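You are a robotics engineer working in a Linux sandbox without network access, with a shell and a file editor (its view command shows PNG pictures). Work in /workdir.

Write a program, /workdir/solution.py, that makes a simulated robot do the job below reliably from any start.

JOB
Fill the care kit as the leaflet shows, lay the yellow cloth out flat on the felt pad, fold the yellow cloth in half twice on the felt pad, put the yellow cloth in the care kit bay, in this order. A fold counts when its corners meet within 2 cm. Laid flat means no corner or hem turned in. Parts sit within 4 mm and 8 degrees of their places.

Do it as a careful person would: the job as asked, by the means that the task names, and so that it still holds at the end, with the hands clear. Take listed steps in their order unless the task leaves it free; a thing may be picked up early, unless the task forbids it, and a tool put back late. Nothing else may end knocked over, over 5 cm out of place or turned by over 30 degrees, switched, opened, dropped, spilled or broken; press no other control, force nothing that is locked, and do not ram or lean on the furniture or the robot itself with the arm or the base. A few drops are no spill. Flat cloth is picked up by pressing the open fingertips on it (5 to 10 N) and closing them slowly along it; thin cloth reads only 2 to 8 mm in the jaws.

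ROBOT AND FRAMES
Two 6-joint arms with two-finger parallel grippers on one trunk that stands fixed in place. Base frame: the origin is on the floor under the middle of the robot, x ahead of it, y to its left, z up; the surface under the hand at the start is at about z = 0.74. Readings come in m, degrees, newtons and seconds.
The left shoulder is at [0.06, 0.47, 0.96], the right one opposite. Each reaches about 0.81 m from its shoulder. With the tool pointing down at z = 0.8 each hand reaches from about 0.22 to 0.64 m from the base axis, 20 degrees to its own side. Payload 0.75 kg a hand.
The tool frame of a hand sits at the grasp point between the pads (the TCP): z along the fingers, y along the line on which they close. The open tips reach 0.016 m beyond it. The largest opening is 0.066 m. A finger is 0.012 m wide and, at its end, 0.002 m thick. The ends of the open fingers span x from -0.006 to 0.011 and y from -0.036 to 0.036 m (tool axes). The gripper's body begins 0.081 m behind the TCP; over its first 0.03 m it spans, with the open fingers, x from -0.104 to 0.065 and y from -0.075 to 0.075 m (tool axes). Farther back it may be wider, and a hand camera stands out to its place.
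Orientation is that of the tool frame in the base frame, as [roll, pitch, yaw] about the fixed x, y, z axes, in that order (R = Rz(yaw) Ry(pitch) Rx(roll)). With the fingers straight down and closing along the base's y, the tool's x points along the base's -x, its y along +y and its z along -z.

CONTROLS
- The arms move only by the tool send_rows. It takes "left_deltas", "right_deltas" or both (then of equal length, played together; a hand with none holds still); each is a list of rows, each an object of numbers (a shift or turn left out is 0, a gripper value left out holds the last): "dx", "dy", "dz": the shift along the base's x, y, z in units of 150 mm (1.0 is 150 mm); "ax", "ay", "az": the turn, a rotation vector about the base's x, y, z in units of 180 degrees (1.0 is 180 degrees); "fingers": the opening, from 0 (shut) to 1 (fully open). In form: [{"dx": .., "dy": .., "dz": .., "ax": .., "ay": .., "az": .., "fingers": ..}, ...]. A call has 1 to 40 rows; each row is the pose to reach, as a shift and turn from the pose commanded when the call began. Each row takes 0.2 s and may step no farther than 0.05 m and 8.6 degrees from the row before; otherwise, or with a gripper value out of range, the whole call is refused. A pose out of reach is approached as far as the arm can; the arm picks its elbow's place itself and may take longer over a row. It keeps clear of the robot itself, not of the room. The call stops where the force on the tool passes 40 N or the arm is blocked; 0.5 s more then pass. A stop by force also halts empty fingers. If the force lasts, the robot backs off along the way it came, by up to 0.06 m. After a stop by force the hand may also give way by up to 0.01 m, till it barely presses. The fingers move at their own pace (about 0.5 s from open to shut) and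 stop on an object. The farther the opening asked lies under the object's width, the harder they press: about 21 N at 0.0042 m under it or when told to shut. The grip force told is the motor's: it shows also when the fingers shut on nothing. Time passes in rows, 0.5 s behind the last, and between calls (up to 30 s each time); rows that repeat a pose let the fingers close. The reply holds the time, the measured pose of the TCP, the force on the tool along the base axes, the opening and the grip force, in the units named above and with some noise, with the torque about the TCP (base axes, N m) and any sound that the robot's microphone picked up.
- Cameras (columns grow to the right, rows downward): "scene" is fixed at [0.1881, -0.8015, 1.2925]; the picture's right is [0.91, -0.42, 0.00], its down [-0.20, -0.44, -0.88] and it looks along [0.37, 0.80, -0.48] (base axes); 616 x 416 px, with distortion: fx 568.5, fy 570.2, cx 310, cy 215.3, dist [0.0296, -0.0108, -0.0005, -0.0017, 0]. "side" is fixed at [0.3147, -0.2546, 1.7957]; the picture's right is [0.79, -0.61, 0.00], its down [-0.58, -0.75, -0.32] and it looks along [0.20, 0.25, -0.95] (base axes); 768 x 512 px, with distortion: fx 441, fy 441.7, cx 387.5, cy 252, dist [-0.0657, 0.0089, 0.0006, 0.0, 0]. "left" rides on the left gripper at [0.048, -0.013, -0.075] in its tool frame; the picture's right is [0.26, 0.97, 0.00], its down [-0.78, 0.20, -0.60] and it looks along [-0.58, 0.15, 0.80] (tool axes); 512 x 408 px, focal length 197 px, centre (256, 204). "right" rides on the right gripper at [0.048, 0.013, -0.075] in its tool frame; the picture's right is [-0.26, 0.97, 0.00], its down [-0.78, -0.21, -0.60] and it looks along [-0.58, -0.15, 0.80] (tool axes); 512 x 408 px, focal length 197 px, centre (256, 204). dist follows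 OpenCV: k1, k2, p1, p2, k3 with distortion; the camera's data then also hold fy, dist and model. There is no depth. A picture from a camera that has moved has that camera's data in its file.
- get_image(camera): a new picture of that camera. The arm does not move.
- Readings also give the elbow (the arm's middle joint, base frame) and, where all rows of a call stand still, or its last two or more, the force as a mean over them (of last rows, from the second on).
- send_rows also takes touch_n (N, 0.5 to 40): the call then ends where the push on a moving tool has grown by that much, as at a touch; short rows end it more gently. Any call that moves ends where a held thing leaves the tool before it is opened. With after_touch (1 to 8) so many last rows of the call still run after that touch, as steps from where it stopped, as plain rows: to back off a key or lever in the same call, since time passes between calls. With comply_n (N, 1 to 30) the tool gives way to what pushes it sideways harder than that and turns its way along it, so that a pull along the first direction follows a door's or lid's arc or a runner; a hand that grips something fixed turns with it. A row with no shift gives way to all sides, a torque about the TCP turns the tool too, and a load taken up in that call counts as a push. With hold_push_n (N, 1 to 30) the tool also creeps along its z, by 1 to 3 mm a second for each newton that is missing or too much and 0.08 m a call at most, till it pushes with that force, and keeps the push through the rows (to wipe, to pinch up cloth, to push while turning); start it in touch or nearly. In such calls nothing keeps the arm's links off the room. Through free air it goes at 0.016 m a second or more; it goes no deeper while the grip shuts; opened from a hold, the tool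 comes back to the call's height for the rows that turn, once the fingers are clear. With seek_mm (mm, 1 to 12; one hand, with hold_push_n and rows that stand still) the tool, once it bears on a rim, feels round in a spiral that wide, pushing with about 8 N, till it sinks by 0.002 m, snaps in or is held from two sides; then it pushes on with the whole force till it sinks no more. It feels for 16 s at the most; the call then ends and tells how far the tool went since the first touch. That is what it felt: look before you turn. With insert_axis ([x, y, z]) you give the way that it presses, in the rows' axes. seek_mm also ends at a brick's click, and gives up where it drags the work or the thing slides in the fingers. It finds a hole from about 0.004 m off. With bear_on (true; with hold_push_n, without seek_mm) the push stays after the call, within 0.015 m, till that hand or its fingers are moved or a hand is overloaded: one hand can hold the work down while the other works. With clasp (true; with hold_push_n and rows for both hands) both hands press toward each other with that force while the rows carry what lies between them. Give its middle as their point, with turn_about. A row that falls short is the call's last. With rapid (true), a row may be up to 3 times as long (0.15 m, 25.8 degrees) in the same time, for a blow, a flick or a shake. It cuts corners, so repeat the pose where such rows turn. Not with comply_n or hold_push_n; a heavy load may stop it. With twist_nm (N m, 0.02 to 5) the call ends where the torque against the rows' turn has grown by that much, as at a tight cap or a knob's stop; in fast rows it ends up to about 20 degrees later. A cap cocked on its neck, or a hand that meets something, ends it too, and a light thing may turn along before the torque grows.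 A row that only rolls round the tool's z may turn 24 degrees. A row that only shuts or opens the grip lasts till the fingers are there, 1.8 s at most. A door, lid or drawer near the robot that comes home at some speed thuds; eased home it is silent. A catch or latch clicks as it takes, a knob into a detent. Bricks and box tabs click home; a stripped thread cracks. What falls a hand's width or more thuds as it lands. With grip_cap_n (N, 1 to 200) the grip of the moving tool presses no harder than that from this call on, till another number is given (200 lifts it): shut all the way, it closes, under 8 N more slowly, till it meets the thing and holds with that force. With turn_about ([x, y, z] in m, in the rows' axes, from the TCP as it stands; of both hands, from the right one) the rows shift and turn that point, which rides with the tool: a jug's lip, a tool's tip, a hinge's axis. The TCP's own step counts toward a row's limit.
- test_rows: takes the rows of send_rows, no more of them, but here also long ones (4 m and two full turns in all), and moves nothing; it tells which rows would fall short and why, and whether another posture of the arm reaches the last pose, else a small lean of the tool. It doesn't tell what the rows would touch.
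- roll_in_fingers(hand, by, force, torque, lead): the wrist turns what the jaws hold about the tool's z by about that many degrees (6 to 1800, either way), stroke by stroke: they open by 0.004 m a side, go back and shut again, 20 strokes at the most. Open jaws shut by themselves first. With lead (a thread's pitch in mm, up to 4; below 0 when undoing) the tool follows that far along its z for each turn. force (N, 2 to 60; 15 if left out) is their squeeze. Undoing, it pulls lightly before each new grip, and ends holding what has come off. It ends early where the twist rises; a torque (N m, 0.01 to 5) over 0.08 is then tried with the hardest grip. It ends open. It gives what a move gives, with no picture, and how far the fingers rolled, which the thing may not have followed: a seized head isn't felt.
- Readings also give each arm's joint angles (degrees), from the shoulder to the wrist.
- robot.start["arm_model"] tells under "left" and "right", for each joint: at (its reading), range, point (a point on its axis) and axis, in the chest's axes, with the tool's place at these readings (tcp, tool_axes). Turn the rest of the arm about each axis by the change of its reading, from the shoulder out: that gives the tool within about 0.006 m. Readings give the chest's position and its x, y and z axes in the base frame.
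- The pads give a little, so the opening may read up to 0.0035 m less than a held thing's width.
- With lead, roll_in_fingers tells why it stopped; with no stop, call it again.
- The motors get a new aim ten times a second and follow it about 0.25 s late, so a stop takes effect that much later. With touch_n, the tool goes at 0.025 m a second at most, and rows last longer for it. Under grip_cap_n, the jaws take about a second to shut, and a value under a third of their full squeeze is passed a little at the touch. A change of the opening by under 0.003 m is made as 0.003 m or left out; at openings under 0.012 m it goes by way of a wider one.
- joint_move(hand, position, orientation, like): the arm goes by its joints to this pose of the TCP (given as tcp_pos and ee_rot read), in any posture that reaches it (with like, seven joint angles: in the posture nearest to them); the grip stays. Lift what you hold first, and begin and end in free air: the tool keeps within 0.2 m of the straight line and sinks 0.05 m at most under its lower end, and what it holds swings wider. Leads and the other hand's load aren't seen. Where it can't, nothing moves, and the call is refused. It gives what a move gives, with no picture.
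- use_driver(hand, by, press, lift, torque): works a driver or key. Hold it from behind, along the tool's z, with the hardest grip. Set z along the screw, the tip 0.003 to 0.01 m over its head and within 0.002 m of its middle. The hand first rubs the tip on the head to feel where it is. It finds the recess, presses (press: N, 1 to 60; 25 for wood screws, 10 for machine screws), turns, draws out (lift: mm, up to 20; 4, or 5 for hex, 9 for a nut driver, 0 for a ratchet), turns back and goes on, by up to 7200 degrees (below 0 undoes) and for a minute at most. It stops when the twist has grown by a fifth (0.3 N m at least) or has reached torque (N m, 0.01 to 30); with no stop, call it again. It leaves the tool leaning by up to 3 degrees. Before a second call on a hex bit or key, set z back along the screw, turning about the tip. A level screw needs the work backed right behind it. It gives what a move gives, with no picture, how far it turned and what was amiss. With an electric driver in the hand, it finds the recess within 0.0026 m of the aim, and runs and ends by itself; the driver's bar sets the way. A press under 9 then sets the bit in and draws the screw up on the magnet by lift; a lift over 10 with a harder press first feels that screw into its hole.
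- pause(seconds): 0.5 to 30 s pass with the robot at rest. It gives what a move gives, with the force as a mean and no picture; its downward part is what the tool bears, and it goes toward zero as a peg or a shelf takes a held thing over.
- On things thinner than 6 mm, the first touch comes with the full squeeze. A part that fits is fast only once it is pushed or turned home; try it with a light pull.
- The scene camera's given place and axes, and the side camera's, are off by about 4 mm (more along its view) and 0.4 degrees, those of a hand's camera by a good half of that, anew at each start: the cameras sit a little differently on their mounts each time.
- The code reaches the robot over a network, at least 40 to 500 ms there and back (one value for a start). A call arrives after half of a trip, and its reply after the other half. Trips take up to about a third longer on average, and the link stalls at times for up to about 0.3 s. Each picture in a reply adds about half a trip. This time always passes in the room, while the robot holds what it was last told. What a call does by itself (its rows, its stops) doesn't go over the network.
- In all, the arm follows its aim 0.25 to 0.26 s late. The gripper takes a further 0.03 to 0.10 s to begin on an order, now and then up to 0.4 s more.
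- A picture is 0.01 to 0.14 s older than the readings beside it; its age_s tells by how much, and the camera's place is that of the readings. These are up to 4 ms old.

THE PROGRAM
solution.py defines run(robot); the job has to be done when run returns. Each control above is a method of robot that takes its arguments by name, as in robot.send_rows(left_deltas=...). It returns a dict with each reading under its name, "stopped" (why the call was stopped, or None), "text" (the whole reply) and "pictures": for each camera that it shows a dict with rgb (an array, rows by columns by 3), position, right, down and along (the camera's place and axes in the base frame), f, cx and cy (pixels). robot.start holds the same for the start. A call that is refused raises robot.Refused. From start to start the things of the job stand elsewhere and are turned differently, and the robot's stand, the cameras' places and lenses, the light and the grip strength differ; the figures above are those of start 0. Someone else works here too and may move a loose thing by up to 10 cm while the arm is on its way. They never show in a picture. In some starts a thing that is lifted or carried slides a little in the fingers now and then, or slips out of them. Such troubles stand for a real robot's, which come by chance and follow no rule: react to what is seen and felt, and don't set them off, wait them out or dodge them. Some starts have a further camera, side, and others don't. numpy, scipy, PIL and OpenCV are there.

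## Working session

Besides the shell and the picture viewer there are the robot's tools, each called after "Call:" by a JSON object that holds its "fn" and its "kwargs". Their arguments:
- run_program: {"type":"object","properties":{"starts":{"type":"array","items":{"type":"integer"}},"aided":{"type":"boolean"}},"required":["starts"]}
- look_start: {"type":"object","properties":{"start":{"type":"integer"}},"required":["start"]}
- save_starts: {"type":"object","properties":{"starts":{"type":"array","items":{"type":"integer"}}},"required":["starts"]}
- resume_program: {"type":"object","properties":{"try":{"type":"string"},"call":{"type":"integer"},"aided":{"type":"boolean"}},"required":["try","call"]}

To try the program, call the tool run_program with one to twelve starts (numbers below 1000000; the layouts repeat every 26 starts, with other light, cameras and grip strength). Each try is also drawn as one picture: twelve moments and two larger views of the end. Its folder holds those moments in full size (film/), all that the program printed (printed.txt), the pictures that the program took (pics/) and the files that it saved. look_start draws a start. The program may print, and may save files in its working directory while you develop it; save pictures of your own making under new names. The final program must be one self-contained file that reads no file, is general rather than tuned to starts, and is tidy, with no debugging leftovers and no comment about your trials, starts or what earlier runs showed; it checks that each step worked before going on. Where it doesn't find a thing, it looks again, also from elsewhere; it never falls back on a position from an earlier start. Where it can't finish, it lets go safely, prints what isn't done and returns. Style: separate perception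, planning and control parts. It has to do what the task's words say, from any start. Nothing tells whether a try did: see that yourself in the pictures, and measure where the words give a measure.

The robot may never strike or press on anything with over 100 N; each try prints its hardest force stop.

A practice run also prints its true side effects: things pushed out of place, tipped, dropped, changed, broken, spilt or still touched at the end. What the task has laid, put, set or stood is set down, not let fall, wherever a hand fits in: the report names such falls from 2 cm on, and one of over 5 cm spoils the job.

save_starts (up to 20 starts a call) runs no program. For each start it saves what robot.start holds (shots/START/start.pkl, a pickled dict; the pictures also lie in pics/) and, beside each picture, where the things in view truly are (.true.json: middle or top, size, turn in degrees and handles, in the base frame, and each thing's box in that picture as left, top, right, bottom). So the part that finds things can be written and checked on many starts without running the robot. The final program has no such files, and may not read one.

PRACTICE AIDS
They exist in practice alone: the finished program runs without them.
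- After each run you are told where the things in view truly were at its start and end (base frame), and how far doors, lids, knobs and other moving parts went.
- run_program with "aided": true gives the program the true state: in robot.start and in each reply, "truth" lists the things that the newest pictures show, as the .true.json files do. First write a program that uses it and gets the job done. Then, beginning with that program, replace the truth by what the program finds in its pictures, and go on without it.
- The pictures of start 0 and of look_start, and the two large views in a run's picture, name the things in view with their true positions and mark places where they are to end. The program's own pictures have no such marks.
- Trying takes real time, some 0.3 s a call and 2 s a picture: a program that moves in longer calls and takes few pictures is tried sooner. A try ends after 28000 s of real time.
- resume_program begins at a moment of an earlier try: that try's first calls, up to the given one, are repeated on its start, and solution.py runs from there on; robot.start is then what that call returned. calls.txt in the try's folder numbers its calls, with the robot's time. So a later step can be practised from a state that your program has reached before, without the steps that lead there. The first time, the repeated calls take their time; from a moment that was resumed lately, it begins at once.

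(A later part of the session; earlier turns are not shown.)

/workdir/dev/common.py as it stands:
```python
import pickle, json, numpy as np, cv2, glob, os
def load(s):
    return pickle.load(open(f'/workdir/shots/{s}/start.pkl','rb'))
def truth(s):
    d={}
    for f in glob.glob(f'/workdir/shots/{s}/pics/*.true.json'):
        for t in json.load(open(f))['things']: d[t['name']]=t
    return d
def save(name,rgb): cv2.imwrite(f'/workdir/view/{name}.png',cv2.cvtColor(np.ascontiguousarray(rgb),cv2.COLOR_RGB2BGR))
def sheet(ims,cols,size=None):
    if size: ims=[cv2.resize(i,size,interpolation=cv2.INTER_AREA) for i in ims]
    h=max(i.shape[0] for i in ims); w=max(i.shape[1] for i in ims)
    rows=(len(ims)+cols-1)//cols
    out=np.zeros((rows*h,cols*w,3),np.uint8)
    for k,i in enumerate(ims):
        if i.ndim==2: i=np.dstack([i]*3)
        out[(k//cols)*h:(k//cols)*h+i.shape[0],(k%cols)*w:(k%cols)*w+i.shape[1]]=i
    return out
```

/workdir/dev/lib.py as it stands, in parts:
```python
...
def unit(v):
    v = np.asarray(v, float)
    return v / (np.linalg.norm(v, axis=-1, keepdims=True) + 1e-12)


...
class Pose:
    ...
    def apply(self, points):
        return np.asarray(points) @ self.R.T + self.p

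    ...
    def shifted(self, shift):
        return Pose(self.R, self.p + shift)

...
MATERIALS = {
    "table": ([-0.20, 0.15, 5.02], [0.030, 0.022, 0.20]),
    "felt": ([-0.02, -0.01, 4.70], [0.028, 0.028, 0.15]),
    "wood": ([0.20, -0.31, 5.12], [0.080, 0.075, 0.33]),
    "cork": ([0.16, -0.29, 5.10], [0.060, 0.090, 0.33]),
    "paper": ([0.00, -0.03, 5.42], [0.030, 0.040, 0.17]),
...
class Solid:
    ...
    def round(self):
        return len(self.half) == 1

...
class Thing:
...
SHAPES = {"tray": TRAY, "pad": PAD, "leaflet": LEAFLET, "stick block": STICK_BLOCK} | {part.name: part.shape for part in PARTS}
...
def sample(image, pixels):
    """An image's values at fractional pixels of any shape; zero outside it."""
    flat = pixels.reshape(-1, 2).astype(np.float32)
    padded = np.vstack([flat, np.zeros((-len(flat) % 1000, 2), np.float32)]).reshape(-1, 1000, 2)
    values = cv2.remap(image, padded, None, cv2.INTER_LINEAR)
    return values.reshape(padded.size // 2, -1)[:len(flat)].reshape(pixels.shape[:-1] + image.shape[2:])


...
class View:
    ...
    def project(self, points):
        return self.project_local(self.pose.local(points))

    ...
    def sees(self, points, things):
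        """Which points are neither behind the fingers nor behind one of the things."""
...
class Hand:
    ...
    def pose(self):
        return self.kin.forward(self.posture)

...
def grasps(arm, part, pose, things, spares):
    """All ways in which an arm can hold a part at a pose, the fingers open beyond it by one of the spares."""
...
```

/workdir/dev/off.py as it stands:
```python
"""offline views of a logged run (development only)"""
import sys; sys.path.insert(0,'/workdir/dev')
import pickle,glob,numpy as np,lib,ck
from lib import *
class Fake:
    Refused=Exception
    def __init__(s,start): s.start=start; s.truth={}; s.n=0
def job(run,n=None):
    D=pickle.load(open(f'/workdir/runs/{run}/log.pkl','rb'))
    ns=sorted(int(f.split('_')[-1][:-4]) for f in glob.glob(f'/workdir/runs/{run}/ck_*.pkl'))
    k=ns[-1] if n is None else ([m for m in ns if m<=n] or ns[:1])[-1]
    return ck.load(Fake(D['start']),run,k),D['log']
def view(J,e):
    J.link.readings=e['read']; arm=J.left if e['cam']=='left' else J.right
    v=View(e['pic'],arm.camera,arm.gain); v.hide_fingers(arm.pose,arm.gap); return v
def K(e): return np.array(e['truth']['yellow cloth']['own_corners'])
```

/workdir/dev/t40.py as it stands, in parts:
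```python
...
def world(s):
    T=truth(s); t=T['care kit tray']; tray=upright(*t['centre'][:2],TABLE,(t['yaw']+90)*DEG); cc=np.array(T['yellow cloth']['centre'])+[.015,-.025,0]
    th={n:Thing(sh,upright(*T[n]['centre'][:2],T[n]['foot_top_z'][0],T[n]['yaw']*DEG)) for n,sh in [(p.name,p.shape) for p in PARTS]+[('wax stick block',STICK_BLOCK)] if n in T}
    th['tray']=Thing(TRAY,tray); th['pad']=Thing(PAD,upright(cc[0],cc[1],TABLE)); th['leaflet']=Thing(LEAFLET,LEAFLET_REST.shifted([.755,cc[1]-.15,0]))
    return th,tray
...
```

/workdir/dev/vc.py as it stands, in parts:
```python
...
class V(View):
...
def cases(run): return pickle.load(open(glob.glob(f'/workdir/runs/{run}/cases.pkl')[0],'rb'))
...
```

```bash
cd /workdir/dev; cat > t41.py <<'E'
from t40 import *
def rng(gs):
    o=''
    for h in('left','right'):
        l=[g.hold[2] for g in gs if g.arm.hand==h]
        if l: o+=f'{h[0]}{min(l):.0f}-{max(l):.0f}({min(g.cost for g in gs if g.arm.hand==h):.0f})'
    return o or 'NONE'
for s in (3,12,13,21,22):
  for dx,dy in ((0,0),(-.02,0),(-.04,0),(-.028,-.028),(-.028,.028)):
    th,tray=world(s); tray=tray.shifted([dx,dy,0]); th['tray']=Thing(TRAY,tray); msg=f'{s:2d} {dx} {dy} '
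    for p in PARTS:
        goal=tray@p.seat; things=[t for n,t in th.items() if n!=p.name]
        b=[g for arm in arms for g in grasps(arm,p,goal,things,PLACE_SPARE)]
        msg+=f'| {rng(b)} '; th[p.name]=Thing(p.shape,goal)
    print(msg)
  th,tray=world(s); print({n[:9]:t.pose.p[:2].round(2).tolist() for n,t in th.items()})
E
export PYTHONPATH=.:$PYTHONPATH; python t41.py
```

```text
 3 0 0 | l45-85(3) | NONE | NONE | NONE | l35-60(1) | l45-65(5) | NONE | NONE 
 3 -0.02 0 | l40-90(2) | NONE | NONE | NONE | l30-60(1) | l35-60(4) | l45-65(5) | NONE 
 3 -0.04 0 | l35-90(1) | NONE | r50-75(4) | NONE | l25-65(0) | l30-60(3) | l40-65(4) | l55-60(6) 
 3 -0.028 -0.028 | l40-90(2) | NONE | r45-80(3) | r50-55(5) | l35-60(1) | l45-65(5) | NONE | NONE 
 3 -0.028 0.028 | l30-90(1) | NONE | NONE | NONE | l20-65(0) | l30-65(3) | l35-60(3) | l45-65(4) 
{'small oil': [0.69, -0.1], 'beeswax t': [0.66, -0.16], 'round wax': [0.49, -0.1], 'cork rubb': [0.56, -0.23], 'cream fil': [0.34, -0.17], 'orange fi': [0.39, -0.12], 'red fille': [0.39, -0.17], 'black fil': [0.35, -0.12], 'tray': [0.57, 0.04], 'pad': [0.56, 0.36], 'leaflet': [0.76, 0.22]}
12 0 0 | r50-85(4) | r40-55(4) | r25-90(1) | r15-65(3) | NONE | r50-65(5) | r35-60(4) | r30-60(3) 
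12 -0.02 0 | r45-85(2) | r30-55(4) | r20-90(0) | r10-65(3) | NONE | r40-65(4) | r30-60(3) | r25-65(3) 
12 -0.04 0 | r40-85(1) | r25-55(3) | r15-90(0) | r5-65(3) | r45-65(2) | r35-60(3) | r25-60(2) | r20-65(1) 
12 -0.028 -0.028 | r35-85(1) | r25-55(3) | r15-85(0) | r5-65(3) | r35-65(2) | r30-60(3) | r20-65(2) | r15-65(1) 
12 -0.028 0.028 | r50-85(3) | r35-55(4) | r25-90(0) | r15-65(3) | NONE | r50-60(5) | r35-65(4) | r30-60(3) 
{'small oil': [0.77, -0.22], 'beeswax t': [0.73, -0.33], 'round wax': [0.6, -0.28], 'cork rubb': [0.6, -0.34], 'cream fil': [0.41, -0.34], 'orange fi': [0.46, -0.29], 'red fille': [0.46, -0.34], 'black fil': [0.42, -0.29], 'wax stick': [0.44, -0.31], 'tray': [0.56, -0.11], 'pad': [0.55, 0.22], 'leaflet': [0.76, 0.06]}
13 0 0 | r50-85(4) | r40-55(4) | r30-85(1) | r15-50(3) | NONE | r40-65(4) | r35-60(3) | r30-65(3) 
13 -0.02 0 | r45-85(2) | r30-55(4) | r25-90(0) | r10-65(3) | r45-65(3) | r35-60(3) | r30-60(3) | r25-65(3) 
13 -0.04 0 | r35-85(1) | r25-55(3) | r20-90(0) | r5-70(3) | r35-65(2) | r30-60(3) | r25-65(2) | r15-65(2) 
13 -0.028 -0.028 | r35-85(1) | r25-55(3) | r20-90(0) | r5-70(3) | r35-60(1) | r25-65(3) | r20-65(2) | r15-65(2) 
13 -0.028 0.028 | r45-85(3) | r35-55(4) | r25-90(0) | r15-65(3) | NONE | r40-65(4) | r35-60(3) | r25-65(3) 
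{'small oil': [0.79, -0.27], 'beeswax t': [0.71, -0.3], 'round wax': [0.6, -0.28], 'cork rubb': [0.56, -0.36], 'cream fil': [0.42, -0.34], 'orange fi': [0.44, -0.28], 'red fille': [0.46, -0.32], 'black fil': [0.4, -0.29], 'wax stick': [0.43, -0.31], 'tray': [0.56, -0.12], 'pad': [0.6, 0.22], 'leaflet': [0.76, 0.06]}
21 0 0 | l50-85(4) | NONE | r40-85(1) | r30-55(4) | NONE | NONE | NONE | r40-60(4) 
21 -0.02 0 | l45-90(3)r60-75(6) | r45-55(5) | r35-85(1) | r25-55(3) | l55-60(3) | NONE | r45-65(5) | r35-60(3) 
21 -0.04 0 | l40-90(2)r50-85(4) | r40-55(4) | r30-90(1) | r20-60(3) | l40-65(2) | r50-65(5) | r40-60(4) | r30-60(3) 
21 -0.028 -0.028 | l50-85(4)r50-85(3) | r35-55(4) | r25-90(0) | r15-55(3) | NONE | r40-60(4) | r35-60(3) | r25-65(3) 
21 -0.028 0.028 | l40-90(1) | r55-55(7) | r35-85(1) | r25-55(4) | l35-65(1) | l45-65(4) | NONE | r45-65(4) 
{'small oil': [0.71, -0.23], 'beeswax t': [0.67, -0.32], 'round wax': [0.59, -0.23], 'cork rubb': [0.57, -0.34], 'cream fil': [0.42, -0.3], 'orange fi': [0.47, -0.25], 'red fille': [0.46, -0.3], 'black fil': [0.42, -0.25], 'wax stick': [0.44, -0.28], 'tray': [0.55, -0.05], 'pad': [0.56, 0.26], 'leaflet': [0.76, 0.11]}
22 0 0 | r60-75(6) | r45-55(5) | r30-85(1) | r25-55(3) | NONE | NONE | r50-65(5) | r35-60(4) 
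22 -0.02 0 | r50-85(4) | r40-55(4) | r25-90(0) | r15-65(3) | NONE | r55-60(6) | r40-65(4) | r30-60(3) 
22 -0.04 0 | r45-85(2) | r30-55(3) | r20-90(0) | r10-65(3) | NONE | r40-65(4) | r30-60(3) | r25-60(3) 
22 -0.028 -0.028 | r40-85(2) | r30-55(3) | r20-75(0) | r10-70(3) | r50-65(3) | r35-60(4) | r30-60(3) | r20-65(3) 
22 -0.028 0.028 | r55-80(5) | r40-55(5) | r30-90(1) | r20-65(3) | NONE | NONE | r45-65(5) | r35-60(4) 
{'small oil': [0.7, -0.3], 'beeswax t': [0.62, -0.4], 'round wax': [0.53, -0.27], 'cork rubb': [0.6, -0.32], 'cream fil': [0.42, -0.36], 'orange fi': [0.47, -0.31], 'red fille': [0.46, -0.36], 'black fil': [0.43, -0.31], 'wax stick': [0.45, -0.34], 'tray': [0.57, -0.1], 'pad': [0.56, 0.22], 'leaflet': [0.76, 0.06]}
```

```bash
cd /workdir/runs; for s in 6 15 17 25; do echo == $s; grep -E "find|stick .*\[" 023_start$s/log.txt | cut -c1-90; done; ls 023_start6; grep -E "^[a-z]|before|down|floor|TRUE" 023_start25/log.txt | cut -c1-100 | head -70
```

```text
== 6
   find leaflet [0.738 0.076 0.74 ] [3.8, 23921.6]
   find stick block [ 0.46  -0.336  0.74 ] [3.7, 7278.6]
   find small oil bottle [ 0.752 -0.281  0.74 ] [2.9, 2056.9]
   find beeswax tin [ 0.689 -0.364  0.74 ] [3.9, 3498.0]
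   find round wax dauber [ 0.592 -0.331  0.74 ] [4.2, 3053.9]
   find cork rubbing block [ 0.562 -0.394  0.74 ] [2.8, 1811.1]
   stick cream filler stick [-0.   2.5 -0.2 -0.5]
   stick orange filler stick [ 0.3 -0.7  4.8 -1.4]
   stick red filler stick [ 1.7 -0.7 -0.1 -1.3]
   stick black filler stick [-0.3 -0.5 -0.5  0.4]
== 15
   find leaflet [0.755 0.122 0.74 ] [3.8, 17722.9]
   find stick block [ 0.49  -0.338  0.74 ] [3.7, 10093.1]
   find small oil bottle [ 0.739 -0.338  0.74 ] [2.8, 2932.7]
   find beeswax tin [ 0.762 -0.41   0.74 ] [3.5, 2610.6]
   find round wax dauber [ 0.613 -0.35   0.74 ] [4.2, 2411.9]
   find cork rubbing block [ 0.542 -0.439  0.74 ] [3.5, 2323.0]
   stick cream filler stick [ 0.8  2.8  0.4 -1.6]
   stick orange filler stick [ 0.5 -0.4  3.6 -3.1]
   stick red filler stick [ 3.4 -0.3  0.1 -3. ]
   stick black filler stick [-0.  -0.4 -0.5 -0.2]
== 17
   find leaflet [0.749 0.008 0.74 ] [3.6, 21688.8]
   find stick block [ 0.457 -0.383  0.74 ] [3.9, 5117.8]
   find small oil bottle [ 0.712 -0.353  0.74 ] [2.9, 3434.2]
   find beeswax tin [ 0.657 -0.428  0.74 ] [4.1, 5040.4]
   find round wax dauber [ 0.543 -0.327  0.74 ] [4.0, 2056.5]
   find cork rubbing block [ 0.592 -0.445  0.74 ] [4.8, 2949.3]
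   stick cream filler stick [-0.   2.9  0.2 -0.4]
   stick orange filler stick [ 0.4 -0.7  2.3 -1.3]
   stick red filler stick [ 1.9 -0.6  0.1 -1.2]
   stick black filler stick [-0.2 -0.5 -0.1  0.4]
== 25
   find leaflet [0.755 0.079 0.74 ] [3.7, 24184.1]
   find stick block [ 0.449 -0.375  0.74 ] [3.9, 5642.9]
   find small oil bottle [ 0.75 -0.33  0.74] [2.8, 2488.4]
   find beeswax tin [ 0.736 -0.412  0.74 ] [3.6, 3180.3]
   find round wax dauber [ 0.623 -0.338  0.74 ] [4.2, 2691.8]
   find cork rubbing block [ 0.55  -0.354  0.74 ] [4.5, 3024.9]
   stick cream filler stick [-0.1  2.7 -0.  -0.3]
   stick orange filler stick [ 0.2 -0.6  1.9 -1.4]
   stick red filler stick [ 1.5 -0.6 -0.2 -1.3]
   stick black filler stick [-0.4 -0.5 -0.4  0.3]
calls.txt
cases.pkl
film
film.png
fits.pkl
log.pkl
log.txt
pics
printed.txt
solution.py
small oil bottle ('right', 0, np.float64(40.0), np.float64(0.047)) 1.4 1.0 True
  before [-0.2 -0.3  2.2]
  down [-0.3  0.6 -6.5]
  floor [0.2 1.  0.2]
 TRUE [116.1  62.2  12. ] 0 3.0 [0.537, -0.162, 0.753] 91.0 68
beeswax tin ('right', 0, np.float64(35.0), np.float64(0.023)) 1.0 3.4 True
  before [-0.7 -0.   1.2]
  down [-0.5 -0.1 -6.8]
  floor [-0.2 -0.5  1.1]
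 TRUE [114.7   1.   17. ] 0 16.0 [0.537, -0.162, 0.753] 124.5 93
round wax dauber ('right', 0, np.float64(25.0), np.float64(0.04)) 0.4 0.4 True
  before [ 0. -0.  3.]
  down [ 0.7 -0.3 -5.8]
  floor [ 1.9 -0.3 -0.1]
 TRUE [117.3 -60.6  12. ] 0 13.0 [0.537, -0.162, 0.753] 154.3 114
cork rubbing block ('right', 90, np.float64(15.0), np.float64(0.028)) 0.8 3.1 True
  before [-0.2  0.3  2.7]
  down [ 0.7  0.5 -2.7]
  floor [ 0.  -1.  -0.8]
 TRUE [ 63.4 -56.9  12. ] 0 0.0 [0.537, -0.162, 0.753] 183.8 135
cream filler stick ('right', 0, np.float64(30.0), np.float64(0.049)) 1.7 0.8 True
  before [1.2 0.5 4.5]
  down [-0.4  0.3 -4. ]
  floor [ 0.7 -1.  -0. ]
 TRUE [68.  73.3 12. ] 0 -90.0 [0.537, -0.162, 0.753] 216.7 158
orange filler stick ('right', 0, np.float64(25.0), np.float64(0.049)) 1.4 2.7 True
  before [0.1 0.1 4.3]
  down [ 2.3  0.8 -1.4]
  before [-0.4 -0.3  4.4]
  down [ 0.4  0.6 -2.9]
  floor [-0.3  0.2 -0.9]
 TRUE [68.2 46.1 12. ] 0 -90.0 [0.537, -0.162, 0.753] 255.9 187
red filler stick ('right', 0, np.float64(25.0), np.float64(0.049)) 0.9 2.4 True
  before [-0.2 -1.5  2.8]
  down [2.3 0.7 0.1]
  before [-0.1 -1.2  2. ]
  down [ 2.2  0.  -1.1]
  before [-0.5 -2.4  1.6]
  down [ 2.4 -1.3 -0.4]
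  before [2.  0.9 4.8]
  down [ 2.7  1.6 -1.1]
  before [-1.6 -0.3  3.1]
  down [ 0.2  1.3 -1.2]
  before [ 1.5 -0.6  4.4]
  down [ 3.2  0.1 -0.8]
  before [-0.3  1.   3. ]
  down [ 2.5  1.2 -1. ]
  before [-0.2 -1.   1.6]
  down [0.1 0.5 0.3]
  before [ 1.4 -0.   3.5]
  down [ 3.3  1.9 -0.3]
 TRUE [43.4 20.6 26. ] 90 91.0 [0.537, -0.162, 0.753] 342.4 255
black filler stick ('right', 0, np.float64(20.0), np.float64(0.049)) 0.7 2.4 True
  before [-0.2 -0.1  2.7]
  down [ 0.2  0.1 -6.6]
  floor [-0.2  0.2 -0.6]
 TRUE [67.6 -7.1 12. ] 0 -90.0 [0.537, -0.162, 0.753] 375.9 279
```

```bash
cd /workdir/dev; cat > t42.py <<'E'
from off import *
from common import save,sheet
from vc import V,cases,result
np.set_printoptions(precision=2,suppress=True)
acc={}
for s in (6,15,17,25):
    for c in cases(f'023_start{s}'):
        if c['kind']!='refine' or c['out'] is None: continue
        v=V(c); th={n:Thing(SHAPES[n],p) for n,p in c['things'].items()}; th[c['name']]=Thing(SHAPES[c['name']],c['out'])
        logs=np.log(cv2.GaussianBlur(v.rgb,(0,0),.6)+8); tone=np.dstack([logs[...,0]-logs[...,1],logs[...,2]-logs[...,1],np.log(v.rgb.mean(2)+8)])
        for n,t in th.items():
            if n!=c['name'] and not('stick' in n and 'stick' in c['name'] and n!='stick block'): continue
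            for mat,pts,faces in t.shape.skin:
                P=t.pose.apply(pts); N=unit(faces@t.pose.R.T); f=(N*unit(v.pose.p-P)).sum(1)
                ok=(f>.35)&v.sees(P,list(th.values()))
                if 'stick' in n: ok&=(np.abs(pts[:,:2]).min(1)<.004)&(pts[:,2]>.018)
                T=sample(tone,v.project(P[ok])) if ok.sum() else np.zeros((0,3)); top=N[ok][:,2]>.5
                for k,m in (('top',top),('side',~top)):
                    if m.sum()>3: acc.setdefault((mat,k),[]).append(np.median(T[m],0))
for k in sorted(acc): a=np.array(acc[k]); print(k,len(a),np.median(a,0),np.percentile(a,10,0),np.percentile(a,90,0),MATERIALS[k[0]])
E
export PYTHONPATH=.:$PYTHONPATH; python t42.py
```

```text
('amber', 'side') 12 [ 0.5  -0.67  4.25] [ 0.08 -0.71  4.1 ] [0.52 0.05 4.3 ] ([0.42, -0.4, 4.35], [0.17, 0.3, 0.35])
('amber', 'top') 8 [ 0.47 -0.55  4.43] [ 0.38 -0.64  4.35] [ 0.51 -0.38  4.48] ([0.42, -0.4, 4.35], [0.17, 0.3, 0.35])
('black', 'side') 10 [-0.05 -0.03  3.64] [-0.13 -0.19  3.52] [ 0.01 -0.02  3.76] ([-0.02, -0.02, 3.95], [0.05, 0.05, 0.4])
('black', 'top') 9 [ 0.01 -0.04  4.39] [-0.   -0.07  4.21] [ 0.03 -0.03  4.69] ([-0.02, -0.02, 3.95], [0.05, 0.05, 0.4])
('brass', 'side') 4 [ 0.1  -0.5   4.39] [ 0.07 -0.57  4.34] [ 0.12 -0.36  4.45] ([0.19, -0.62, 4.55], [0.08, 0.18, 0.2])
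('bristle', 'side') 4 [ 0.1  -0.3   4.92] [ 0.08 -0.3   4.84] [ 0.11 -0.27  4.99] ([0.04, -0.17, 5.28], [0.05, 0.09, 0.25])
('bristle', 'top') 4 [ 0.07 -0.26  5.13] [ 0.06 -0.27  5.08] [ 0.08 -0.25  5.21] ([0.04, -0.17, 5.28], [0.05, 0.09, 0.25])
('cork', 'side') 2 [ 0.22 -0.37  4.49] [ 0.2  -0.37  4.44] [ 0.23 -0.36  4.54] ([0.16, -0.29, 5.1], [0.06, 0.09, 0.33])
('cork', 'top') 4 [ 0.17 -0.3   5.17] [ 0.16 -0.31  5.  ] [ 0.18 -0.29  5.24] ([0.16, -0.29, 5.1], [0.06, 0.09, 0.33])
('cream', 'side') 4 [ 0.07 -0.33  5.09] [ 0.06 -0.35  5.01] [ 0.13 -0.31  5.17] ([0.04, -0.24, 5.12], [0.045, 0.1, 0.35])
('cream', 'top') 3 [-0.   -0.18  5.51] [-0.01 -0.21  5.5 ] [ 0.03 -0.11  5.53] ([0.04, -0.24, 5.12], [0.045, 0.1, 0.35])
('handle', 'side') 4 [ 0.35 -0.21  4.24] [ 0.34 -0.22  4.18] [ 0.37 -0.18  4.36] ([0.4, -0.28, 4.28], [0.11, 0.16, 0.25])
('label', 'side') 4 [ 0.02 -0.06  5.14] [ 0.01 -0.07  5.04] [ 0.03 -0.06  5.2 ] ([0.0, -0.03, 5.0], [0.035, 0.035, 0.42])
('lid', 'side') 4 [-0.42 -0.17  4.13] [-0.45 -0.17  4.07] [-0.41 -0.16  4.22] ([-0.38, -0.16, 4.62], [0.11, 0.06, 0.28])
('lid', 'top') 4 [-0.36 -0.2   4.55] [-0.38 -0.21  4.51] [-0.35 -0.2   4.58] ([-0.38, -0.16, 4.62], [0.11, 0.06, 0.28])
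('orange', 'side') 5 [ 0.53 -0.77  4.48] [ 0.53 -0.81  4.29] [ 0.55 -0.7   4.8 ] ([0.47, -0.6, 4.7], [0.1, 0.15, 0.35])
('orange', 'top') 4 [ 0.37 -0.49  5.2 ] [ 0.33 -0.52  4.81] [ 0.42 -0.44  5.27] ([0.47, -0.6, 4.7], [0.1, 0.15, 0.35])
('red', 'side') 4 [ 0.87 -0.22  4.19] [ 0.83 -0.24  4.11] [ 0.89 -0.19  4.26] ([0.68, -0.17, 4.35], [0.17, 0.09, 0.35])
('red', 'top') 5 [ 0.69 -0.11  4.91] [ 0.61 -0.14  4.75] [ 0.71 -0.1   4.98] ([0.68, -0.17, 4.35], [0.17, 0.09, 0.35])
('steel', 'side') 4 [-0.15  0.12  4.5 ] [-0.16  0.12  4.41] [-0.14  0.13  4.58] ([-0.11, 0.06, 4.62], [0.08, 0.07, 0.25])
```

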